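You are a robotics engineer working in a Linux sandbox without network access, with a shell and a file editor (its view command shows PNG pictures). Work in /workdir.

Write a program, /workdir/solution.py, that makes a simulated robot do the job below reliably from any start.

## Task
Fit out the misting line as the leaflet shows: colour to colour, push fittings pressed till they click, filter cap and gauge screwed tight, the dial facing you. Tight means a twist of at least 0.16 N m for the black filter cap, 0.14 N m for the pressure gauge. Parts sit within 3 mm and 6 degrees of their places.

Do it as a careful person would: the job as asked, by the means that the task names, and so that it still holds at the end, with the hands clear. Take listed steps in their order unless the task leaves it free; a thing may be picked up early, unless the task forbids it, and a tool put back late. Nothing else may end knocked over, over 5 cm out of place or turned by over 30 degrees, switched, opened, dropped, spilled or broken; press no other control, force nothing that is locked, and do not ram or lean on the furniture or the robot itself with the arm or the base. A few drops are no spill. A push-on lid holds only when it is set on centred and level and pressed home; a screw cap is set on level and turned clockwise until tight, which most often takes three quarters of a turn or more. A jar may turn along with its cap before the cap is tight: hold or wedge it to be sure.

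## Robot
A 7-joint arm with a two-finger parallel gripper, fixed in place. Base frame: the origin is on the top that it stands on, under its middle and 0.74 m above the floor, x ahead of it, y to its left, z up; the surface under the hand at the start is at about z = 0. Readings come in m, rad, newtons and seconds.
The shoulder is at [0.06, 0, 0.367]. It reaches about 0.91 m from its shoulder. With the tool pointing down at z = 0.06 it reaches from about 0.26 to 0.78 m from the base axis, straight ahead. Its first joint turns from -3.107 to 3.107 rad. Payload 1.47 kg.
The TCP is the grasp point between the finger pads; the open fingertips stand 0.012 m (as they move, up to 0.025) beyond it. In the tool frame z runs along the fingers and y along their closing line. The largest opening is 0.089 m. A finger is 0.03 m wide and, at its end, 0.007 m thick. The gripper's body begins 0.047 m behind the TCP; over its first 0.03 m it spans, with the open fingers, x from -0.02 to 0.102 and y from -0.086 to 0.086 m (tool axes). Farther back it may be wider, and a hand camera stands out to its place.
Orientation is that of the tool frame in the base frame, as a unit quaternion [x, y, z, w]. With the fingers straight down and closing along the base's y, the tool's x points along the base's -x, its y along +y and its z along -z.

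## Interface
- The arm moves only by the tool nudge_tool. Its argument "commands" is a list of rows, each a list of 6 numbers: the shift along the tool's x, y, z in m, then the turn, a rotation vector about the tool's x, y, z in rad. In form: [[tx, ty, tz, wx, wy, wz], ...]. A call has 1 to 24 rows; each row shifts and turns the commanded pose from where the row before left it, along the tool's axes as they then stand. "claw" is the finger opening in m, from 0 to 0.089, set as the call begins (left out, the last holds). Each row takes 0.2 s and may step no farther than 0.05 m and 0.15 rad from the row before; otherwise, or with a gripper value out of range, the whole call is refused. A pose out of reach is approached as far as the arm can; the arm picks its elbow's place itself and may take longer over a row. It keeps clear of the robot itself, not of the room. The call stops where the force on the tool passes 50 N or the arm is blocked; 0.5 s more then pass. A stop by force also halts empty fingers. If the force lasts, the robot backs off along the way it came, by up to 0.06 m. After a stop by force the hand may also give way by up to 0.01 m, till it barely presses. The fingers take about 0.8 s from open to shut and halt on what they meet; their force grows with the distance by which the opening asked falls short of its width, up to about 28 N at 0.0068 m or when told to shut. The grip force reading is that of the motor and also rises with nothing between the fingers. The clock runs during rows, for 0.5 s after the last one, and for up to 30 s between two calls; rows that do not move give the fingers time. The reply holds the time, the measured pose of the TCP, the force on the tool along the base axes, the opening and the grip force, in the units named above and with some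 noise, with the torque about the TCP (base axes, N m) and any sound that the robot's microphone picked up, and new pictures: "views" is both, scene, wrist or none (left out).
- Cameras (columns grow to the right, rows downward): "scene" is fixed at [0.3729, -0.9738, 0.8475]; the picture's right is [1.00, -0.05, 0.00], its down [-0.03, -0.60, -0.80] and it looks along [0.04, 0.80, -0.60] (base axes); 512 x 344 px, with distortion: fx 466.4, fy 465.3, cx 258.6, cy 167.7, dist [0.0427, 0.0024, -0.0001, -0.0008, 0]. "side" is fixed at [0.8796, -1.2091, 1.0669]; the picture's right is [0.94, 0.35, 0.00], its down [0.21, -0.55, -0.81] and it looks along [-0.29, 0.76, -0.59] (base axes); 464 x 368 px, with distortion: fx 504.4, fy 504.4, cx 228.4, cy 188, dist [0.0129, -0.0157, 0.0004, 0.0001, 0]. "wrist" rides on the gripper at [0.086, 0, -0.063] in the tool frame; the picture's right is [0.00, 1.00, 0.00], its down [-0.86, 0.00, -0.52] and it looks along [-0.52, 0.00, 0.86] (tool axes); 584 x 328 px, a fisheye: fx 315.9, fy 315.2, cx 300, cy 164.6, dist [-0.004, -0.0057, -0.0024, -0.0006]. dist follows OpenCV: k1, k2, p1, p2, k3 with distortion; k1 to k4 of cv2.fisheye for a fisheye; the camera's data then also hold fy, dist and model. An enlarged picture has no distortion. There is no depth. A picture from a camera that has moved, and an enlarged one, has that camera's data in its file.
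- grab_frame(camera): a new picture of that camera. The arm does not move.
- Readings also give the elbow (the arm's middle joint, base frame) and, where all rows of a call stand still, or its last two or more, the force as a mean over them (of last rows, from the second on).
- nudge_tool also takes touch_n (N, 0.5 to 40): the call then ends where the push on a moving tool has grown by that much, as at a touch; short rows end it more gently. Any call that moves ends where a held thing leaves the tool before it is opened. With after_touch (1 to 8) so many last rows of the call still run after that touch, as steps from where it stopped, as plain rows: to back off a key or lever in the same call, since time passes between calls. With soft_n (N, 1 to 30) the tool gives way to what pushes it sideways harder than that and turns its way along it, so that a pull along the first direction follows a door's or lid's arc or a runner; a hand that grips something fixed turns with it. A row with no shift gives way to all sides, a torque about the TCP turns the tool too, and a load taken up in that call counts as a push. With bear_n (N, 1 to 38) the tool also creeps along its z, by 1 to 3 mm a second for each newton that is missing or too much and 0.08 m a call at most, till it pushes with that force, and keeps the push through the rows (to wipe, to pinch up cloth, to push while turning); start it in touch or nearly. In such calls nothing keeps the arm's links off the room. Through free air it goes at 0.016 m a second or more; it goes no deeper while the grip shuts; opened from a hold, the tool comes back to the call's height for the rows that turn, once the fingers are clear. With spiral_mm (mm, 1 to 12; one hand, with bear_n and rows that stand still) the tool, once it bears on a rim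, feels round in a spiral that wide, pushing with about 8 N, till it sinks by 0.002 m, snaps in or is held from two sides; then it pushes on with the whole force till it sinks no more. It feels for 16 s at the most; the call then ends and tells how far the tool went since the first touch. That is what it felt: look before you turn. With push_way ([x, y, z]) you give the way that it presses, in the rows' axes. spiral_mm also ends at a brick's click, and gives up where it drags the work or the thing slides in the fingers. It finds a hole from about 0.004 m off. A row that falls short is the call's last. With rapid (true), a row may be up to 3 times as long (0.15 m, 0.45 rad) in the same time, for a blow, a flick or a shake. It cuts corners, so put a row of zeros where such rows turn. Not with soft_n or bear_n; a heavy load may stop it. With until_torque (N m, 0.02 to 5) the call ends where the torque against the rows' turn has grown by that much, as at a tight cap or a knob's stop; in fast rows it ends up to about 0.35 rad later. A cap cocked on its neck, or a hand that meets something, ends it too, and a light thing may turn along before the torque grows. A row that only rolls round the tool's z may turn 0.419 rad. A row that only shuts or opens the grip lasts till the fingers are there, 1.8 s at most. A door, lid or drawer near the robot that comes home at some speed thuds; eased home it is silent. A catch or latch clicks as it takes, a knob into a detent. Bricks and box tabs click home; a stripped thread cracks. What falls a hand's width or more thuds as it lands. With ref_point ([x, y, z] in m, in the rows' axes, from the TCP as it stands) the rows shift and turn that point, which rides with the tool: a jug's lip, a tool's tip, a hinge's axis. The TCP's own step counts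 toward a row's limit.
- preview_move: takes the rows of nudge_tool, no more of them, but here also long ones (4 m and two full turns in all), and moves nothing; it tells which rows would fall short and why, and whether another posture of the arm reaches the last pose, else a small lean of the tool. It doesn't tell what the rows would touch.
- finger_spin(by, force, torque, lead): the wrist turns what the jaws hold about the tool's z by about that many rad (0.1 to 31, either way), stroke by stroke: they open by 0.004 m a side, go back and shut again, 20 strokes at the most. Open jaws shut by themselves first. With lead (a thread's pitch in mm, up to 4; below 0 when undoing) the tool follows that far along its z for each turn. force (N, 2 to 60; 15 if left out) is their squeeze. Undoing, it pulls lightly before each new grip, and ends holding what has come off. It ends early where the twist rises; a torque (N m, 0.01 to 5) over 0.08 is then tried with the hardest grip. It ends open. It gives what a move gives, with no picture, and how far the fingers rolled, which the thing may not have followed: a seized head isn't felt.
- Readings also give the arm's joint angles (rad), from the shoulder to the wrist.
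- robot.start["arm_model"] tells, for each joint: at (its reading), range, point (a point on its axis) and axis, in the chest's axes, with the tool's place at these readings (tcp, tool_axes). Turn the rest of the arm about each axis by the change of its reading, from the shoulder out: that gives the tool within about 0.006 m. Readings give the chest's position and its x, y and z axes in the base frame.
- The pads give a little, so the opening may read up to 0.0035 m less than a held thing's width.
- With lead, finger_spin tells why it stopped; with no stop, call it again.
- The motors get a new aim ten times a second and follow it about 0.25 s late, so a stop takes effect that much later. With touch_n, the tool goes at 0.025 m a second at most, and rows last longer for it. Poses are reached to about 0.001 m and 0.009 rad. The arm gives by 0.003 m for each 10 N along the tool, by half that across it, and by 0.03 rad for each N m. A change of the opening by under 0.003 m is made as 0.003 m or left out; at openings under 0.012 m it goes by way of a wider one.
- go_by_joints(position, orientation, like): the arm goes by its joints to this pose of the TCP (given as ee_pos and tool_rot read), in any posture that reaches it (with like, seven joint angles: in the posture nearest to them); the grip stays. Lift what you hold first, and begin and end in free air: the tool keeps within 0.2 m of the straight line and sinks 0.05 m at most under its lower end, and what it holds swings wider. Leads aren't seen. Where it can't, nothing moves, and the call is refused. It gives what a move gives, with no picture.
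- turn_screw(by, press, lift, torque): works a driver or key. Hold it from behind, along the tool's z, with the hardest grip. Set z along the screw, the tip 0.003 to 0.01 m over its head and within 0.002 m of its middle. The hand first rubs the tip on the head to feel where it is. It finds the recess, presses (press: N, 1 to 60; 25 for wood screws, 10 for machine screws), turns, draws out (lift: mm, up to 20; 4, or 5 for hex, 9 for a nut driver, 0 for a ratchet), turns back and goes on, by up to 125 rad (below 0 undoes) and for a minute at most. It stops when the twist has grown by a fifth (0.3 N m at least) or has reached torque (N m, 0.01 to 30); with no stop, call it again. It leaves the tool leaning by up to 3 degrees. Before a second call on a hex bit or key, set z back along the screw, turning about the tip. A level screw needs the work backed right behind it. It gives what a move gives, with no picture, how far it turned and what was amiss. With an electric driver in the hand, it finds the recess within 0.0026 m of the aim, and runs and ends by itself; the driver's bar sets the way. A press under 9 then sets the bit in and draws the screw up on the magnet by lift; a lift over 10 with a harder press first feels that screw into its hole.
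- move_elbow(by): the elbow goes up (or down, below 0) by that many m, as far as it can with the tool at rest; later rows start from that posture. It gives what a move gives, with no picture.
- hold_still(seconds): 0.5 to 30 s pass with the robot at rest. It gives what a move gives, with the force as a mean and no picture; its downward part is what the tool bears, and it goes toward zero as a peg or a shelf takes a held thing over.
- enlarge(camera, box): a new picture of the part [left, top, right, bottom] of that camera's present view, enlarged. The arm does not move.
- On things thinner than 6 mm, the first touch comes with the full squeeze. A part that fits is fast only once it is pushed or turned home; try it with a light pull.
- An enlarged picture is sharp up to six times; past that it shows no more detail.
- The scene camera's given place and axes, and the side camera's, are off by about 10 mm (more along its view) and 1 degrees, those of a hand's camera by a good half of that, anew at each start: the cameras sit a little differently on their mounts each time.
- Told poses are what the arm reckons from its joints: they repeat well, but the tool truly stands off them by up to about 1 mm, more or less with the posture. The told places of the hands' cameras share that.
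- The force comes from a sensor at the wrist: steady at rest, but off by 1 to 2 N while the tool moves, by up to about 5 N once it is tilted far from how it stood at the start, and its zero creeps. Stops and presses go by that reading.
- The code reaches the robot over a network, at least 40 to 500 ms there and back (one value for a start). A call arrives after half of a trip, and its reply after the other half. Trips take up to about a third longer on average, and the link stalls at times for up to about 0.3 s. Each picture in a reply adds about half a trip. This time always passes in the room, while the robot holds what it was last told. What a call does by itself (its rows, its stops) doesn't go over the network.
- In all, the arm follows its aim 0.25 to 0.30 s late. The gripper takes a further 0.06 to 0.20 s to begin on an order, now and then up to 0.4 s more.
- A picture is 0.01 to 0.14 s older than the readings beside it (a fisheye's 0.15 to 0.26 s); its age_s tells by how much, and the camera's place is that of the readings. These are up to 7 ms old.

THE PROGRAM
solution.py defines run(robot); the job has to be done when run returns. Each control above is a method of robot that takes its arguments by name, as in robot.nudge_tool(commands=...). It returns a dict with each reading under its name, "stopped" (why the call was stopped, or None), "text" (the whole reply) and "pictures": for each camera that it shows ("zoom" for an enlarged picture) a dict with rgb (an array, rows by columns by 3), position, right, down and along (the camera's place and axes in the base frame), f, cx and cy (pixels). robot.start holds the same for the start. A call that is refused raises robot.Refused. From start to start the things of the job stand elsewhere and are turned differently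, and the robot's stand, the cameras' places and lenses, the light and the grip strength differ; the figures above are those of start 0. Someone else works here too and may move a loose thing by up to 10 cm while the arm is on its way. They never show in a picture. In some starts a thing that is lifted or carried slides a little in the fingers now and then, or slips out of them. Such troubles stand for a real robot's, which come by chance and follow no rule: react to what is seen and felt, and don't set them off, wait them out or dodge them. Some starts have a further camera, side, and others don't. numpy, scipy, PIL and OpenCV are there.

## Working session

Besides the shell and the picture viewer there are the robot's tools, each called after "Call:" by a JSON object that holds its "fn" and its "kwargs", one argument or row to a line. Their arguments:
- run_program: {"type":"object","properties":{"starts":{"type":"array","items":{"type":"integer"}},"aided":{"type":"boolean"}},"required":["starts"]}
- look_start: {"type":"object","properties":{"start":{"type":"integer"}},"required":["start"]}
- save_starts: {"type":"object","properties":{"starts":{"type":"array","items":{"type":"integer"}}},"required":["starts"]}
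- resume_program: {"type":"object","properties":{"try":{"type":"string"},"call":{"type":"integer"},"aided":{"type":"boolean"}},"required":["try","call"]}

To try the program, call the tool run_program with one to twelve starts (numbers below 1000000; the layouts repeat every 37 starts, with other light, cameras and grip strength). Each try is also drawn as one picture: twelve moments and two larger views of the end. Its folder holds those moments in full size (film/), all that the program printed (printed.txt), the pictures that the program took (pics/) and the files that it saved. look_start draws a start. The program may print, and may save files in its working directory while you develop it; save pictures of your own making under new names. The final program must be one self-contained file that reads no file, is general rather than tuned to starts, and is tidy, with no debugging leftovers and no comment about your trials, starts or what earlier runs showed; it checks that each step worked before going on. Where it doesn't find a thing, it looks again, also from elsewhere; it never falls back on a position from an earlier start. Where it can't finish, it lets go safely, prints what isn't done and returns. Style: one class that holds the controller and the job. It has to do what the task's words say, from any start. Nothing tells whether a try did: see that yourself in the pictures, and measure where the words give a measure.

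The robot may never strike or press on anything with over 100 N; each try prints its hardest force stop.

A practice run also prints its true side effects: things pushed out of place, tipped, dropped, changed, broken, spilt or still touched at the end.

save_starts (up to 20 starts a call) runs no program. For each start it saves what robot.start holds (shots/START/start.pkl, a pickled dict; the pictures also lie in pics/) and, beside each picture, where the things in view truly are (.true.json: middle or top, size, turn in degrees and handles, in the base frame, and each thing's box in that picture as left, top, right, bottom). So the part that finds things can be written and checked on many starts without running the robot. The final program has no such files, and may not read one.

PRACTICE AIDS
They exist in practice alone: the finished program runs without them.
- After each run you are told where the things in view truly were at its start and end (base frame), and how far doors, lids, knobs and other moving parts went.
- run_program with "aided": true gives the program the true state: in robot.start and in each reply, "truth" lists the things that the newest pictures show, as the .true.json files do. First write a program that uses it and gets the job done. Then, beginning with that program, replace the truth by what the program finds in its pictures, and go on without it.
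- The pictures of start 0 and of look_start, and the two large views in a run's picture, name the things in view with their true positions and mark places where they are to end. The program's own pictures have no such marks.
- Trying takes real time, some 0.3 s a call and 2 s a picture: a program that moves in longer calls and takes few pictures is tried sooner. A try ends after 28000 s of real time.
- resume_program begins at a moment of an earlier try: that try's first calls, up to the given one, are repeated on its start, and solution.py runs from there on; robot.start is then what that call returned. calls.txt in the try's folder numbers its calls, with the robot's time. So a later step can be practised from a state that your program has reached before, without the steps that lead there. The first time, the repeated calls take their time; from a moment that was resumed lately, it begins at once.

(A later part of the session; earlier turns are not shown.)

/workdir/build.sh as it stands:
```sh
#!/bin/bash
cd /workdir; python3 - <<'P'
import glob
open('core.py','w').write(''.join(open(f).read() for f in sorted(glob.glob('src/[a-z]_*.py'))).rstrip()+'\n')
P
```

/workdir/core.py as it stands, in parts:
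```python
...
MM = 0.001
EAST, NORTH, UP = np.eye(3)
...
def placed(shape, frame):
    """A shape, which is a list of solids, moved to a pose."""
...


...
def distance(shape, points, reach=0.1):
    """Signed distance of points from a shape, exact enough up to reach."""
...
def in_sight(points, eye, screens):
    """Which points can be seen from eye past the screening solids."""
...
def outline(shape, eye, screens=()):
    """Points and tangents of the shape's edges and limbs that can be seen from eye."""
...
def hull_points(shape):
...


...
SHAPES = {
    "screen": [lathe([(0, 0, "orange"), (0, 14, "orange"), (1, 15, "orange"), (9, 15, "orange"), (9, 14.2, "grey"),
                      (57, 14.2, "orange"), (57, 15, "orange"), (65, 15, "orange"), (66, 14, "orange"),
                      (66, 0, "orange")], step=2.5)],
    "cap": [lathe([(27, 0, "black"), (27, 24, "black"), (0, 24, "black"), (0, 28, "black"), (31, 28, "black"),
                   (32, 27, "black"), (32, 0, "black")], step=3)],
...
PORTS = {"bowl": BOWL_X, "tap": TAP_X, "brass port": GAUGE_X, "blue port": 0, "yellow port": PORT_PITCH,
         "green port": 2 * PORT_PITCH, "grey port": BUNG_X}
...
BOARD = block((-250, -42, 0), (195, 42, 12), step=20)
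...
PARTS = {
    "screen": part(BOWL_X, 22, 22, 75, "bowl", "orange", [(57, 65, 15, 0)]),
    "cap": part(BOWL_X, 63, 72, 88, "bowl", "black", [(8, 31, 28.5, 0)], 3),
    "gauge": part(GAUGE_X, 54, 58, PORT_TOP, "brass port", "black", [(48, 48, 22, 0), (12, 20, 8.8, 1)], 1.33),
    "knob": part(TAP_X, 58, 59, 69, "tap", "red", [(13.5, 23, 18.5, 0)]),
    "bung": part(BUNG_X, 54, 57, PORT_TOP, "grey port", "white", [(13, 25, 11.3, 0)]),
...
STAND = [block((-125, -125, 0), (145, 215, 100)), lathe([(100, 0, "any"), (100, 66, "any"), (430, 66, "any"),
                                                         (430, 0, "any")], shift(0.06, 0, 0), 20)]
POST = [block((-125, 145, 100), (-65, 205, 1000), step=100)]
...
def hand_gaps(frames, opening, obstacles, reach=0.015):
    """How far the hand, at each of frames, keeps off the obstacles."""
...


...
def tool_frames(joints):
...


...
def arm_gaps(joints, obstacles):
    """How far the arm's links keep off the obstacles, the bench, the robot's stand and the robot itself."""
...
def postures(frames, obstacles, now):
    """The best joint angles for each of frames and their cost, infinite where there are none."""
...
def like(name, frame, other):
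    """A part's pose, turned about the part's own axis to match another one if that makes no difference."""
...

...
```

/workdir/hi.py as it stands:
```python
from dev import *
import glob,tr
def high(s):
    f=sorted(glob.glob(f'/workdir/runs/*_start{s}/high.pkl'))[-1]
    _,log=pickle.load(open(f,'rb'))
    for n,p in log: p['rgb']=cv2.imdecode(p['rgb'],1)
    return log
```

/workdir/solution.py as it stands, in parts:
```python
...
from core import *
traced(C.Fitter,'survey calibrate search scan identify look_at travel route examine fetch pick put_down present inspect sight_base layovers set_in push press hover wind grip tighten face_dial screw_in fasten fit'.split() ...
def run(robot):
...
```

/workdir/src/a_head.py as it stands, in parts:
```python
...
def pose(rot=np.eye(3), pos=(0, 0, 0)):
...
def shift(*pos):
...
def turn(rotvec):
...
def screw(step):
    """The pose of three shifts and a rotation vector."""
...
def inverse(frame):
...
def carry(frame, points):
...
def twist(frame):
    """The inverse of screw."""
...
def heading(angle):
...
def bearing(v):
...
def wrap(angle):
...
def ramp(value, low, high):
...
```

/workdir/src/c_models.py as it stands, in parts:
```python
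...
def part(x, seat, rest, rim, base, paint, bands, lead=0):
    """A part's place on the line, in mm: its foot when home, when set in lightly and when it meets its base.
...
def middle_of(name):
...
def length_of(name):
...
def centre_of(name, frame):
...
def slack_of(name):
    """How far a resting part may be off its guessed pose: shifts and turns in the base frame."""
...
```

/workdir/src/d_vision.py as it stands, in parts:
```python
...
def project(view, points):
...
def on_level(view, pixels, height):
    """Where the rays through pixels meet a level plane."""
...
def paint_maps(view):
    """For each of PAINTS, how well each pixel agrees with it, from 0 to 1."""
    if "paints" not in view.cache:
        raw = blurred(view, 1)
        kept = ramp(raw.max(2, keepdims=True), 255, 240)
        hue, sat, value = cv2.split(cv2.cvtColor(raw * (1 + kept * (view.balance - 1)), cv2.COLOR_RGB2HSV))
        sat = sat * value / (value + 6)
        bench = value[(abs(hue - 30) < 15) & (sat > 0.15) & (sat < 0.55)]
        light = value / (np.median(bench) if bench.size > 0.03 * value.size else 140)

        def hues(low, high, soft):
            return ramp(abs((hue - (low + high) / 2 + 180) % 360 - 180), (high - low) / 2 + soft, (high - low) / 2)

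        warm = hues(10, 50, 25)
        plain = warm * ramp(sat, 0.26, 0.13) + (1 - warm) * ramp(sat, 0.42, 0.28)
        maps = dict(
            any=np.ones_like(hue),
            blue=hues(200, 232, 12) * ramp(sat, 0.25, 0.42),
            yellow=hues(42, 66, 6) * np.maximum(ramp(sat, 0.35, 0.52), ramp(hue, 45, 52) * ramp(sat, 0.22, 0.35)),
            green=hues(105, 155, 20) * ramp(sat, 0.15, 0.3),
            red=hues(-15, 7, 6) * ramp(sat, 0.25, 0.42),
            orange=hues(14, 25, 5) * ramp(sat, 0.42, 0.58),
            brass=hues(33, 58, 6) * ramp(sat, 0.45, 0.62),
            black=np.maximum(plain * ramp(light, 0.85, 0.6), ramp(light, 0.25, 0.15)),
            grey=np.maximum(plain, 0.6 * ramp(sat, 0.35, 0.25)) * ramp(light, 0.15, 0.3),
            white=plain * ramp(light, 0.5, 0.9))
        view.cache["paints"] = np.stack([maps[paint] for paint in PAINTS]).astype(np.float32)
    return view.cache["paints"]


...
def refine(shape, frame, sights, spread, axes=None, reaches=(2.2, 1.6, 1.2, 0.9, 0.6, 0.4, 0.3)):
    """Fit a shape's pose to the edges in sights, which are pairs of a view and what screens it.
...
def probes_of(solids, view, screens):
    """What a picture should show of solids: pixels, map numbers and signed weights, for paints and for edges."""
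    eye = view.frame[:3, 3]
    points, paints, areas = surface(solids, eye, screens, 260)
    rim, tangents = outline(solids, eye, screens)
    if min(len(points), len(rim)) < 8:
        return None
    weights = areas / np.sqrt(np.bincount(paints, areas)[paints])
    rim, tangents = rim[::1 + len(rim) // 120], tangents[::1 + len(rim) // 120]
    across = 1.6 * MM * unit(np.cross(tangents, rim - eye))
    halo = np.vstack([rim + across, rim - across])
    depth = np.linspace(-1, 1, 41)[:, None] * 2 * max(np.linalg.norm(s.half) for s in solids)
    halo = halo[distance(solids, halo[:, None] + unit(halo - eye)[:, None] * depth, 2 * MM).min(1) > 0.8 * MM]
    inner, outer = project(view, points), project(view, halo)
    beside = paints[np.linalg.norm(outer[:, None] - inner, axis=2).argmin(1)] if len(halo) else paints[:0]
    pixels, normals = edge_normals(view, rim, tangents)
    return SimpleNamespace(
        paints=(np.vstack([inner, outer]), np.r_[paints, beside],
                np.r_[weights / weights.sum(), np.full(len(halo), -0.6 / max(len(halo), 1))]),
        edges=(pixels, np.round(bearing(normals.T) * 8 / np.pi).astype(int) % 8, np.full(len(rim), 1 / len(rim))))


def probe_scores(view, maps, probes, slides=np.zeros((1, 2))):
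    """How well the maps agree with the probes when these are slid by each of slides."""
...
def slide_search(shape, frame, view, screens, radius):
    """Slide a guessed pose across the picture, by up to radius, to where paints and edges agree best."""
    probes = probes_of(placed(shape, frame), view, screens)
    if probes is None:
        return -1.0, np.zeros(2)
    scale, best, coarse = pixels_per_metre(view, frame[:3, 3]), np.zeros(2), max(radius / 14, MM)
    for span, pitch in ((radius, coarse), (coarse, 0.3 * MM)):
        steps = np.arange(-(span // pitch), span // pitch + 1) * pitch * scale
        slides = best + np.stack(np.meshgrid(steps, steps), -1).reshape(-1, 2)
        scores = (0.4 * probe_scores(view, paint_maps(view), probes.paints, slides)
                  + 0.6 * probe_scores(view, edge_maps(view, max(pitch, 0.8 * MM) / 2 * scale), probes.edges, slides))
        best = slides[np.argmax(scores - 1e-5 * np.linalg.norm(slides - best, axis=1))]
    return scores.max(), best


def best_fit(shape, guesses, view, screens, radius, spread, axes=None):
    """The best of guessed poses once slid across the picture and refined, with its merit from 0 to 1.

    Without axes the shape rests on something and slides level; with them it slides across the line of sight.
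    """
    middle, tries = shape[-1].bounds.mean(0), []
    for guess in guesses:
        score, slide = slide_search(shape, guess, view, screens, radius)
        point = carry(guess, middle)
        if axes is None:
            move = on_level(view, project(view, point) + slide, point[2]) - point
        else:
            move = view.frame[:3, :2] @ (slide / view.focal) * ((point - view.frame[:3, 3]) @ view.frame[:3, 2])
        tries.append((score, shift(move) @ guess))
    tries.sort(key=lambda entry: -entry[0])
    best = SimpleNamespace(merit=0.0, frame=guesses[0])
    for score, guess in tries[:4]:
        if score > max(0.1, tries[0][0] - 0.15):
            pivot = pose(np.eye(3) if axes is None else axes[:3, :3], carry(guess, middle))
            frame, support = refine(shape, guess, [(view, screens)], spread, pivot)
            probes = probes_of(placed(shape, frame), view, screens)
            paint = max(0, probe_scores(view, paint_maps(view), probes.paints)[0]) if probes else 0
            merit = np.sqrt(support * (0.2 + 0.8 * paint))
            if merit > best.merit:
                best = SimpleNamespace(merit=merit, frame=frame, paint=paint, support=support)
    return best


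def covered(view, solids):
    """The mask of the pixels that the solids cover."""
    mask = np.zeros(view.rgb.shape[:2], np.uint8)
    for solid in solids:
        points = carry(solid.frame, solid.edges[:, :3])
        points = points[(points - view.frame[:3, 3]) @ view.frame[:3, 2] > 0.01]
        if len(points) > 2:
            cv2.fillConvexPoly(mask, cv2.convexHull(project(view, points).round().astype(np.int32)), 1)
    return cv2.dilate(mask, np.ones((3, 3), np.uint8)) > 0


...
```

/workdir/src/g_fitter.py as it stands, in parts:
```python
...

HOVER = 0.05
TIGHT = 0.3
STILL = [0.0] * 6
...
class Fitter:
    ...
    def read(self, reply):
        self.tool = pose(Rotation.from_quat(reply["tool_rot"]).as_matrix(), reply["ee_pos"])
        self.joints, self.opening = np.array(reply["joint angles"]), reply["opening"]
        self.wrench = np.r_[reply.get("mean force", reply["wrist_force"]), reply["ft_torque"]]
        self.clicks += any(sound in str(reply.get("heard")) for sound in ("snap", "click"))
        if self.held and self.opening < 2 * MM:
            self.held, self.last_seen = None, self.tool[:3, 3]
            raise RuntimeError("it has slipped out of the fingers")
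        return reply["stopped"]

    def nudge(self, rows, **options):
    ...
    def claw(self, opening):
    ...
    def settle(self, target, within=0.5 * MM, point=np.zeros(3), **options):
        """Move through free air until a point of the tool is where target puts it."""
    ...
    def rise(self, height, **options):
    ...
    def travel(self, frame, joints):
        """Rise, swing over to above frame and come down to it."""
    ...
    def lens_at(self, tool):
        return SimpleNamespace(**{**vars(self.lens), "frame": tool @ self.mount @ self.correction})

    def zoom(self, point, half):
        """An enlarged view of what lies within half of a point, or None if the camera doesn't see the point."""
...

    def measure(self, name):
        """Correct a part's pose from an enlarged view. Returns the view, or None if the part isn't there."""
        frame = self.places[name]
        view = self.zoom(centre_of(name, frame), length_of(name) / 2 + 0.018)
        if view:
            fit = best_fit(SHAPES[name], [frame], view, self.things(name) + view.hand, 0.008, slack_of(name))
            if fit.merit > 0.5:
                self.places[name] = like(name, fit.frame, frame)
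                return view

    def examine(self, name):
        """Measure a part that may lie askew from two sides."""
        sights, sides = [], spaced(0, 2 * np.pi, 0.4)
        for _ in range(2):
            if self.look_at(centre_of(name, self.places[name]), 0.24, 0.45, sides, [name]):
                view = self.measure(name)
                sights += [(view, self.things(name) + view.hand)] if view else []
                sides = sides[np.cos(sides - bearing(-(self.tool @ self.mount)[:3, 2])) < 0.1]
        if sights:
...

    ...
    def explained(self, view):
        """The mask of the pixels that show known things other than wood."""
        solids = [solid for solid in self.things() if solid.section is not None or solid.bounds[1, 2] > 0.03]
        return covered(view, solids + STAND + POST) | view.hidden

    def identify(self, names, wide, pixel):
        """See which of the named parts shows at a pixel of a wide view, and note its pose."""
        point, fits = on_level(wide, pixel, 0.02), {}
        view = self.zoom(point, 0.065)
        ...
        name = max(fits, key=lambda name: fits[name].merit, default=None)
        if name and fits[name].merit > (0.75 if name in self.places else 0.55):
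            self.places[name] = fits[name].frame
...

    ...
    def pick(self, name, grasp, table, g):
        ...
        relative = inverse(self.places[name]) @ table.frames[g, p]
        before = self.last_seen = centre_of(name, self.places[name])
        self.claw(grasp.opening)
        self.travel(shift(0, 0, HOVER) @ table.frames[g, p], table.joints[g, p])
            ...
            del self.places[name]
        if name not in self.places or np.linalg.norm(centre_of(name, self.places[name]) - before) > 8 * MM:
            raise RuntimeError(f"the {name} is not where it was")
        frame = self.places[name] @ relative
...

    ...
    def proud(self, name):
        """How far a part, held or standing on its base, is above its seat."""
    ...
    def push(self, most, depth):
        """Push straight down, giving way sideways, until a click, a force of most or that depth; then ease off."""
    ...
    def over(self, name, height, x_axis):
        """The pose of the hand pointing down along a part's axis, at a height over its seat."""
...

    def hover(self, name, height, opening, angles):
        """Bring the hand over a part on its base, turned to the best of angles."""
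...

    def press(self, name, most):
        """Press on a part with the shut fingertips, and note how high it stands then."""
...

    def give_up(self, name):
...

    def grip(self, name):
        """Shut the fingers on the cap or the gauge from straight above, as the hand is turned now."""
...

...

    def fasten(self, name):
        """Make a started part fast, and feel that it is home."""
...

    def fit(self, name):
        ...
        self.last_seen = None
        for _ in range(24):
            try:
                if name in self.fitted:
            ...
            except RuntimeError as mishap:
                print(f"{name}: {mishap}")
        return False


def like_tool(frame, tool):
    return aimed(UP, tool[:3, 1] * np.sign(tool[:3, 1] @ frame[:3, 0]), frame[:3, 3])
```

```bash
cd /workdir && python3 - <<'E'
p='src/d_vision.py'; s=open(p).read()
s=s.replace('''black=np.maximum(plain * ramp(light, 0.85, 0.6), ramp(light, 0.25, 0.15)),''','''black=np.maximum(plain * np.interp(light, (0.6, 0.9, 1.3, 1.7), (1, 0.55, 0.45, 0)), ramp(light, 0.25, 0.15)),''')
s=s.replace('''    rim, tangents = outline(solids, eye, screens)
    if min(len(points), len(rim)) < 8:
        return None
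    weights = areas / np.sqrt(np.bincount(paints, areas)[paints])
    rim, tangents = rim[::1 + len(rim) // 120], tangents[::1 + len(rim) // 120]
''','''    rim, tangents = outline(solids, eye)
    seen = np.flatnonzero(in_sight(rim, eye, screens))
    if min(len(points), len(seen)) < 8:
        return None
    weights, share = areas / np.sqrt(np.bincount(paints, areas)[paints]), len(seen) / len(rim)
    rim, tangents = rim[seen[::1 + len(seen) // 120]], tangents[seen[::1 + len(seen) // 120]]
''')
s=s.replace('''    return SimpleNamespace(
        paints=(''','''    return SimpleNamespace(
        share=share,
        paints=(''')
s=s.replace('''"""What a picture should show of solids: pixels, map numbers and signed weights, for paints and for edges."""''','''"""What a picture should show of solids: pixels, map numbers and signed weights, for paints and for edges.

    share is the part of their outline that the screens leave in sight.
    """''')
s=s.replace("    return scores.max(), best\n","    return scores.max() * probes.share ** 0.2, best\n")
a=s.index('def best_fit'); b=s.index('def covered')
s=s[:a]+'''def best_fit(shape, guesses, view, screens, radius, spread, axes=None, walls=()):
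    """The best of guessed poses once slid across the picture and refined, with its merit from 0 to 1.

    Without axes the shape rests on something and slides level; with them it slides across the line of sight.
    Poses that reach into the walls are left out, and those that hide much of the shape rank lower.
    """
    middle, points, tries = shape[-1].bounds.mean(0), hull_points(shape)[::7], []
    for guess in guesses:
        score, slide = slide_search(shape, guess, view, screens, radius)
        point = carry(guess, middle)
        if axes is None:
            move = on_level(view, project(view, point) + slide, point[2]) - point
        else:
            move = view.frame[:3, :2] @ (slide / view.focal) * ((point - view.frame[:3, 3]) @ view.frame[:3, 2])
        if distance(walls, carry(guess, points) + move, MM).min() > -4 * MM:
            tries.append((score, shift(move) @ guess))
    tries.sort(key=lambda entry: -entry[0])
    best = SimpleNamespace(merit=0.0, rank=0.0, frame=guesses[0])
    for score, guess in tries[:5]:
        if score > max(0.1, tries[0][0] - 0.15):
            pivot = pose(np.eye(3) if axes is None else axes[:3, :3], carry(guess, middle))
            frame, support = refine(shape, guess, [(view, screens)], spread, pivot)
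            probes = probes_of(placed(shape, frame), view, screens)
            if probes:
                paint = max(0, probe_scores(view, paint_maps(view), probes.paints)[0])
                merit = np.sqrt(support * (0.2 + 0.8 * paint))
                if merit * probes.share ** 0.2 > best.rank:
                    best = SimpleNamespace(merit=merit, rank=merit * probes.share ** 0.2, frame=frame, paint=paint, support=support)
    return best


'''+s[b:]
open(p,'w').write(s)

p='src/g_fitter.py'; s=open(p).read()
s=s.replace('''        solids = [solid for solid in self.things() if solid.section is not None or solid.bounds[1, 2] > 0.03]''','''        solids = [solid for solid in self.things() if solid.section is not None or 0.03 < solid.bounds[1, 2] < 1]''')
a=s.index('    def measure'); b=s.index('    def examine')
s=s[:a]+'''    def resting_fit(self, name, view, pixel, radius):
        """The best fit among all the ways in which a part can rest with its middle near a pixel."""
        point = on_level(view, pixel, 0.02) * [1, 1, 0] + 0.005 * UP
        floors = [round(solid.bounds[1, 2], 3) for solid in placed([BOARD], self.line) + self.holder
                  if distance([solid], point) < 0.008]
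        guesses = [shift(on_level(view, pixel, middle[2]) - middle) @ frame for floor in [0] + floors
                   for frame in rest_poses(name, floor) for middle in [carry(frame, middle_of(name))]]
        walls = self.fixed + [solid for other in list(PORTS) + self.fitted
                              for solid in placed(SHAPES[other], self.places[other])]
        return best_fit(SHAPES[name], guesses, view, walls + view.hand, radius, slack_of(name), walls=walls)

    def measure(self, name):
        """Correct a loose part's pose from an enlarged view. Returns the view, or None if the part isn't there."""
        frame = self.places[name]
        view = self.zoom(centre_of(name, frame), length_of(name) / 2 + 0.018)
        if view:
            fit = best_fit(SHAPES[name], [frame], view, self.things(name) + view.hand, 0.008, slack_of(name))
            if fit.merit < 0.82:
                rival = self.resting_fit(name, view, project(view, carry(frame, middle_of(name))), 0.014)
                fit = rival if rival.rank > fit.rank + 0.04 else fit
            if fit.merit > 0.5:
                self.places[name] = like(name, fit.frame, frame)
                return view

'''+s[b:]
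a=s.index('        point, fits = on_level(wide'); b=s.index('        if name and fits[name].merit')
s=s[:a]+'''        point = on_level(wide, pixel, 0.02)
        view = self.zoom(point, 0.065)
        fits = {name: self.resting_fit(name, view, project(view, point), 0.025) for name in names if view}
        name = max(fits, key=lambda name: fits[name].rank, default=None)
'''+s[b:]
s=s.replace('''        before = self.last_seen = centre_of(name, self.places[name])
''','''        before, self.last_seen = self.places[name], centre_of(name, self.places[name])
''').replace('''        if name not in self.places or np.linalg.norm(centre_of(name, self.places[name]) - before) > 8 * MM:
            raise RuntimeError(f"the {name} is not where it was")''','''        if name not in self.places or (abs(twist(inverse(before) @ self.places[name])) > [0.01] * 3 + [0.2] * 3).any():
            raise RuntimeError("it is not where it was")''')
s=s.replace('''        self.clicks += any(''','''        self.short = any(key.startswith("out of reach") for key in reply)
        self.clicks += any(''')
a=s.index('    def hover'); b=s.index('    def press')
s=s[:a]+'''    def turning_range(self, name, joints):
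        """The span of the last joint, about its angle in joints, over which the open hand turns freely round a part."""
        rows, things = np.tile(joints, (59, 1)), self.things(name, PARTS[name].base)
        rows[:, 6] = angles = np.linspace(-2.9, 2.9, 59)
        frames = tool_frames(rows)
        blocked = angles[(hand_gaps(frames, WIDE, STAND + POST) < 0.008) | (hand_gaps(frames, WIDE, things, 2 * MM) < 0)
                         | (arm_gaps(rows, things) < 0.01)]
        return blocked[blocked < joints[6]].max(initial=-3) + 0.1, blocked[blocked >= joints[6]].min(initial=3) - 0.1

    def hover(self, name, height, opening, angles):
        """Bring the hand over a part on its base, turned to the best of angles; an open hand needs room to turn."""
        frames = np.array([self.over(name, height, heading(angle)) for angle in angles])
        things = self.things(name, PARTS[name].base)
        joints, cost = postures(frames, things, self.joints)
        gaps = hand_gaps(frames, opening, things + STAND, 0.03)
        cost += np.where(gaps > 0, 3 * ramp(gaps, 0.03, 0), np.inf)
        for k in np.flatnonzero(np.isfinite(cost)) if opening else ():
            cost[k] += 4 * ramp(np.ptp(self.turning_range(name, joints[k])), 3.5, 1.5) ** 2
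        if np.isinf(cost.min()):
            raise RuntimeError("the hand can't get over it")
        self.travel(shift(0, 0, 0.04) @ frames[cost.argmin()], joints[cost.argmin()])
        self.claw(opening)
        self.settle(frames[cost.argmin()], touch_n=6)

'''+s[b:]
a=s.index('    def grip'); b=s.index('    def fasten')
s=s[:a]+'''    def grip_height(self, name):
        return np.clip(self.proud(name), 0, PARTS[name].rest) + middle_of(name)[2] + 0.015

    def grip(self, name):
        """Shut the fingers on the cap or the gauge from above. Returns the twist that is read with no load."""
        self.settle(self.over(name, self.grip_height(name), self.tool[:3, 0]), touch_n=6)
        idle = self.wrench[5]
        self.claw(0)
        if self.opening < 0.014:
            self.give_up(name)
        return idle

    def regrip(self, name, limit):
        """Open the fingers, turn back by quarter turns towards a limit of the last joint, and grip again."""
        quarters = int((limit - self.joints[6]) / (np.pi / 2))
        if not quarters:
            raise RuntimeError("the hand has no room to turn")
        self.claw(WIDE)
        self.nudge([[0, 0, 0, 0, 0, np.sign(quarters) * np.pi / 8]] * 4 * abs(quarters) + [STILL])
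        return self.grip(name)

    def roll(self, name, angle, lead, **options):
        """Turn the gripped part slowly, clockwise from above if the angle is positive, and sink by lead each turn."""
        count, before = int(abs(angle) / 0.1) + 1, self.tool
        row = np.array([0, 0, lead / (2 * np.pi), 0, 0, 1])
        stopped = self.nudge([row * angle / count] * count + [STILL] * 2, **options)
        turned = wrap(bearing(before[:3, 0]) - bearing(self.tool[:3, 0]))
        self.places[name] = self.places[name] @ screw(-row * turned)
        return stopped

    def askew(self):
        """By how much the gauge has to turn clockwise for its dial to face the front."""
        return wrap(bearing(self.places["gauge"][:3, 0]) - bearing(self.line[:3, 1]))

    def face_dial(self):
        """The gauge comes tight as it stood when its thread caught, so lift it, turn it to the front and set it in."""
        for _ in range(8):
            low, high = self.turning_range("gauge", self.joints) - self.joints[6]
            error = wrap(bearing(self.tool[:3, 0]) - bearing(self.places["gauge"][:3, 0]))
            self.places["gauge"] = self.places["gauge"] @ turn(wrap(4 * error) / 4 * UP)
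            if self.rise(5 * MM, touch_n=8):
                self.roll("gauge", -0.3, 0, until_torque=0.2)
                continue
            self.roll("gauge", np.clip(self.askew(), max(low, -2), min(high, 2)), 0)
            self.push(4, 0.012)
            if abs(self.askew()) < 0.02:
                return
            if not low < self.askew() - ... < high:
                pass
        raise RuntimeError("the dial can't be turned to the front")

    def screw_in(self, name):
        """Screw a started part in, stroke by stroke, and tighten it in small steps."""
        angles = bearing(self.places[name][:3, 0]) + np.arange(0, 6.2, np.pi / (2 if name == "gauge" else 6))
        self.hover(name, self.grip_height(name), WIDE, angles)
        try:
            idle, torque, careful, snug = self.grip(name), 0, 0, 0
            if name == "gauge":
                self.face_dial()
            low, high = self.turning_range(name, self.joints)
            while self.proud(name) > -3 * PARTS[name].lead:
                if high - self.joints[6] < 0.1 or self.short:
                    idle = self.regrip(name, low)
                    low, high = self.turning_range(name, self.joints)
                if careful > 0:
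                    stopped = self.roll(name, 0.04 if torque < 0.2 else 0.015, PARTS[name].lead)
                else:
                    stopped = self.roll(name, min(high - self.joints[6], 2), PARTS[name].lead, until_torque=0.1)
                torque = self.wrench[5] - idle
                careful, snug = 4 if stopped or torque > 0.06 else careful - 1, snug + (torque > 0.2)
                if torque > TIGHT or snug > 25:
                    return
            raise RuntimeError("it doesn't come tight")
        finally:
            self.claw(WIDE)
            self.rise(0.04)

'''+s[b:]
s=s.replace('''            if not low < self.askew() - ... < high:
                pass
''','''            if min(self.joints[6] - span[0], span[1] - self.joints[6]) < 0.1:
                self.regrip("gauge", span[int(self.askew() < 0)])
''').replace('''            low, high = self.turning_range("gauge", self.joints) - self.joints[6]
''','''            span = self.turning_range("gauge", self.joints)
''').replace("np.clip(self.askew(), max(low, -2), min(high, 2))","np.clip(self.askew(), *np.clip(span - self.joints[6], -2, 2))")
s=s[:s.index('def like_tool')].rstrip()+'\n'
s=s.replace("HOVER = 0.05\n","HOVER, WIDE = 0.05, 0.07\n")
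s=s.replace('''        return blocked[blocked < joints[6]].max(initial=-3) + 0.1, blocked[blocked >= joints[6]].min(initial=3) - 0.1
''','''        below, above = blocked[blocked < joints[6]], blocked[blocked >= joints[6]]
        return np.array([below.max(initial=-3) + 0.1, above.min(initial=3) - 0.1])
''')
s=s.replace('''        for _ in range(24):
            try:''','''        mishaps = 0
        for _ in range(24):
            try:''').replace('''                print(f"{name}: {mishap}")
''','''                print(f"{name}: {mishap}")
                mishaps += 1
                if mishaps > 5:
                    break
''')
open(p,'w').write(s)
E
./build.sh; sed -i 's/wind grip tighten face_dial/grip regrip face_dial/' solution.py; cat t11.py
```

```text
from dv import *
from hi import high
import time,sys
ims=[]
for s in map(int,sys.argv[1:]):
    H=high(s);W=[p for n,p in H if n=='wide'];bal=C.white_balance([w['rgb'].astype(float) for w in W]);T=tr.truth(s)
    out=[]
    for n,p in H:
        if n not in NAMES: continue
        v=C.make_view(p,np.eye(4),bal); name=NAMES[n]; c=np.array(T[n]['centre'])+[.004,-.005,0]
        res=[]
        for cand,P in C.PARTS.items():
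            if P.paint!=C.PARTS[name].paint: continue
            G=C.rest_poses(cand,0)
            pix=C.project(v,c)
            G=[C.shift(C.on_level(v,pix,m[2])-m)@g for g in G for m in [C.carry(g,C.middle_of(cand))]]
            f=C.best_fit(C.SHAPES[cand],G,v,[],0.025,C.slack_of(cand)); res.append((f.merit,cand,f))
        res.sort(key=lambda r:-r[0]); f=res[0][2]
        out.append('%s%s %.2f/%.2f z%.0f'%('' if res[0][1]==name else 'BAD ',name[:1]+name[-4:],res[0][0],res[1][0] if len(res)>1 else 0,f.frame[2,2]))
    print(s,'; '.join(out))
```

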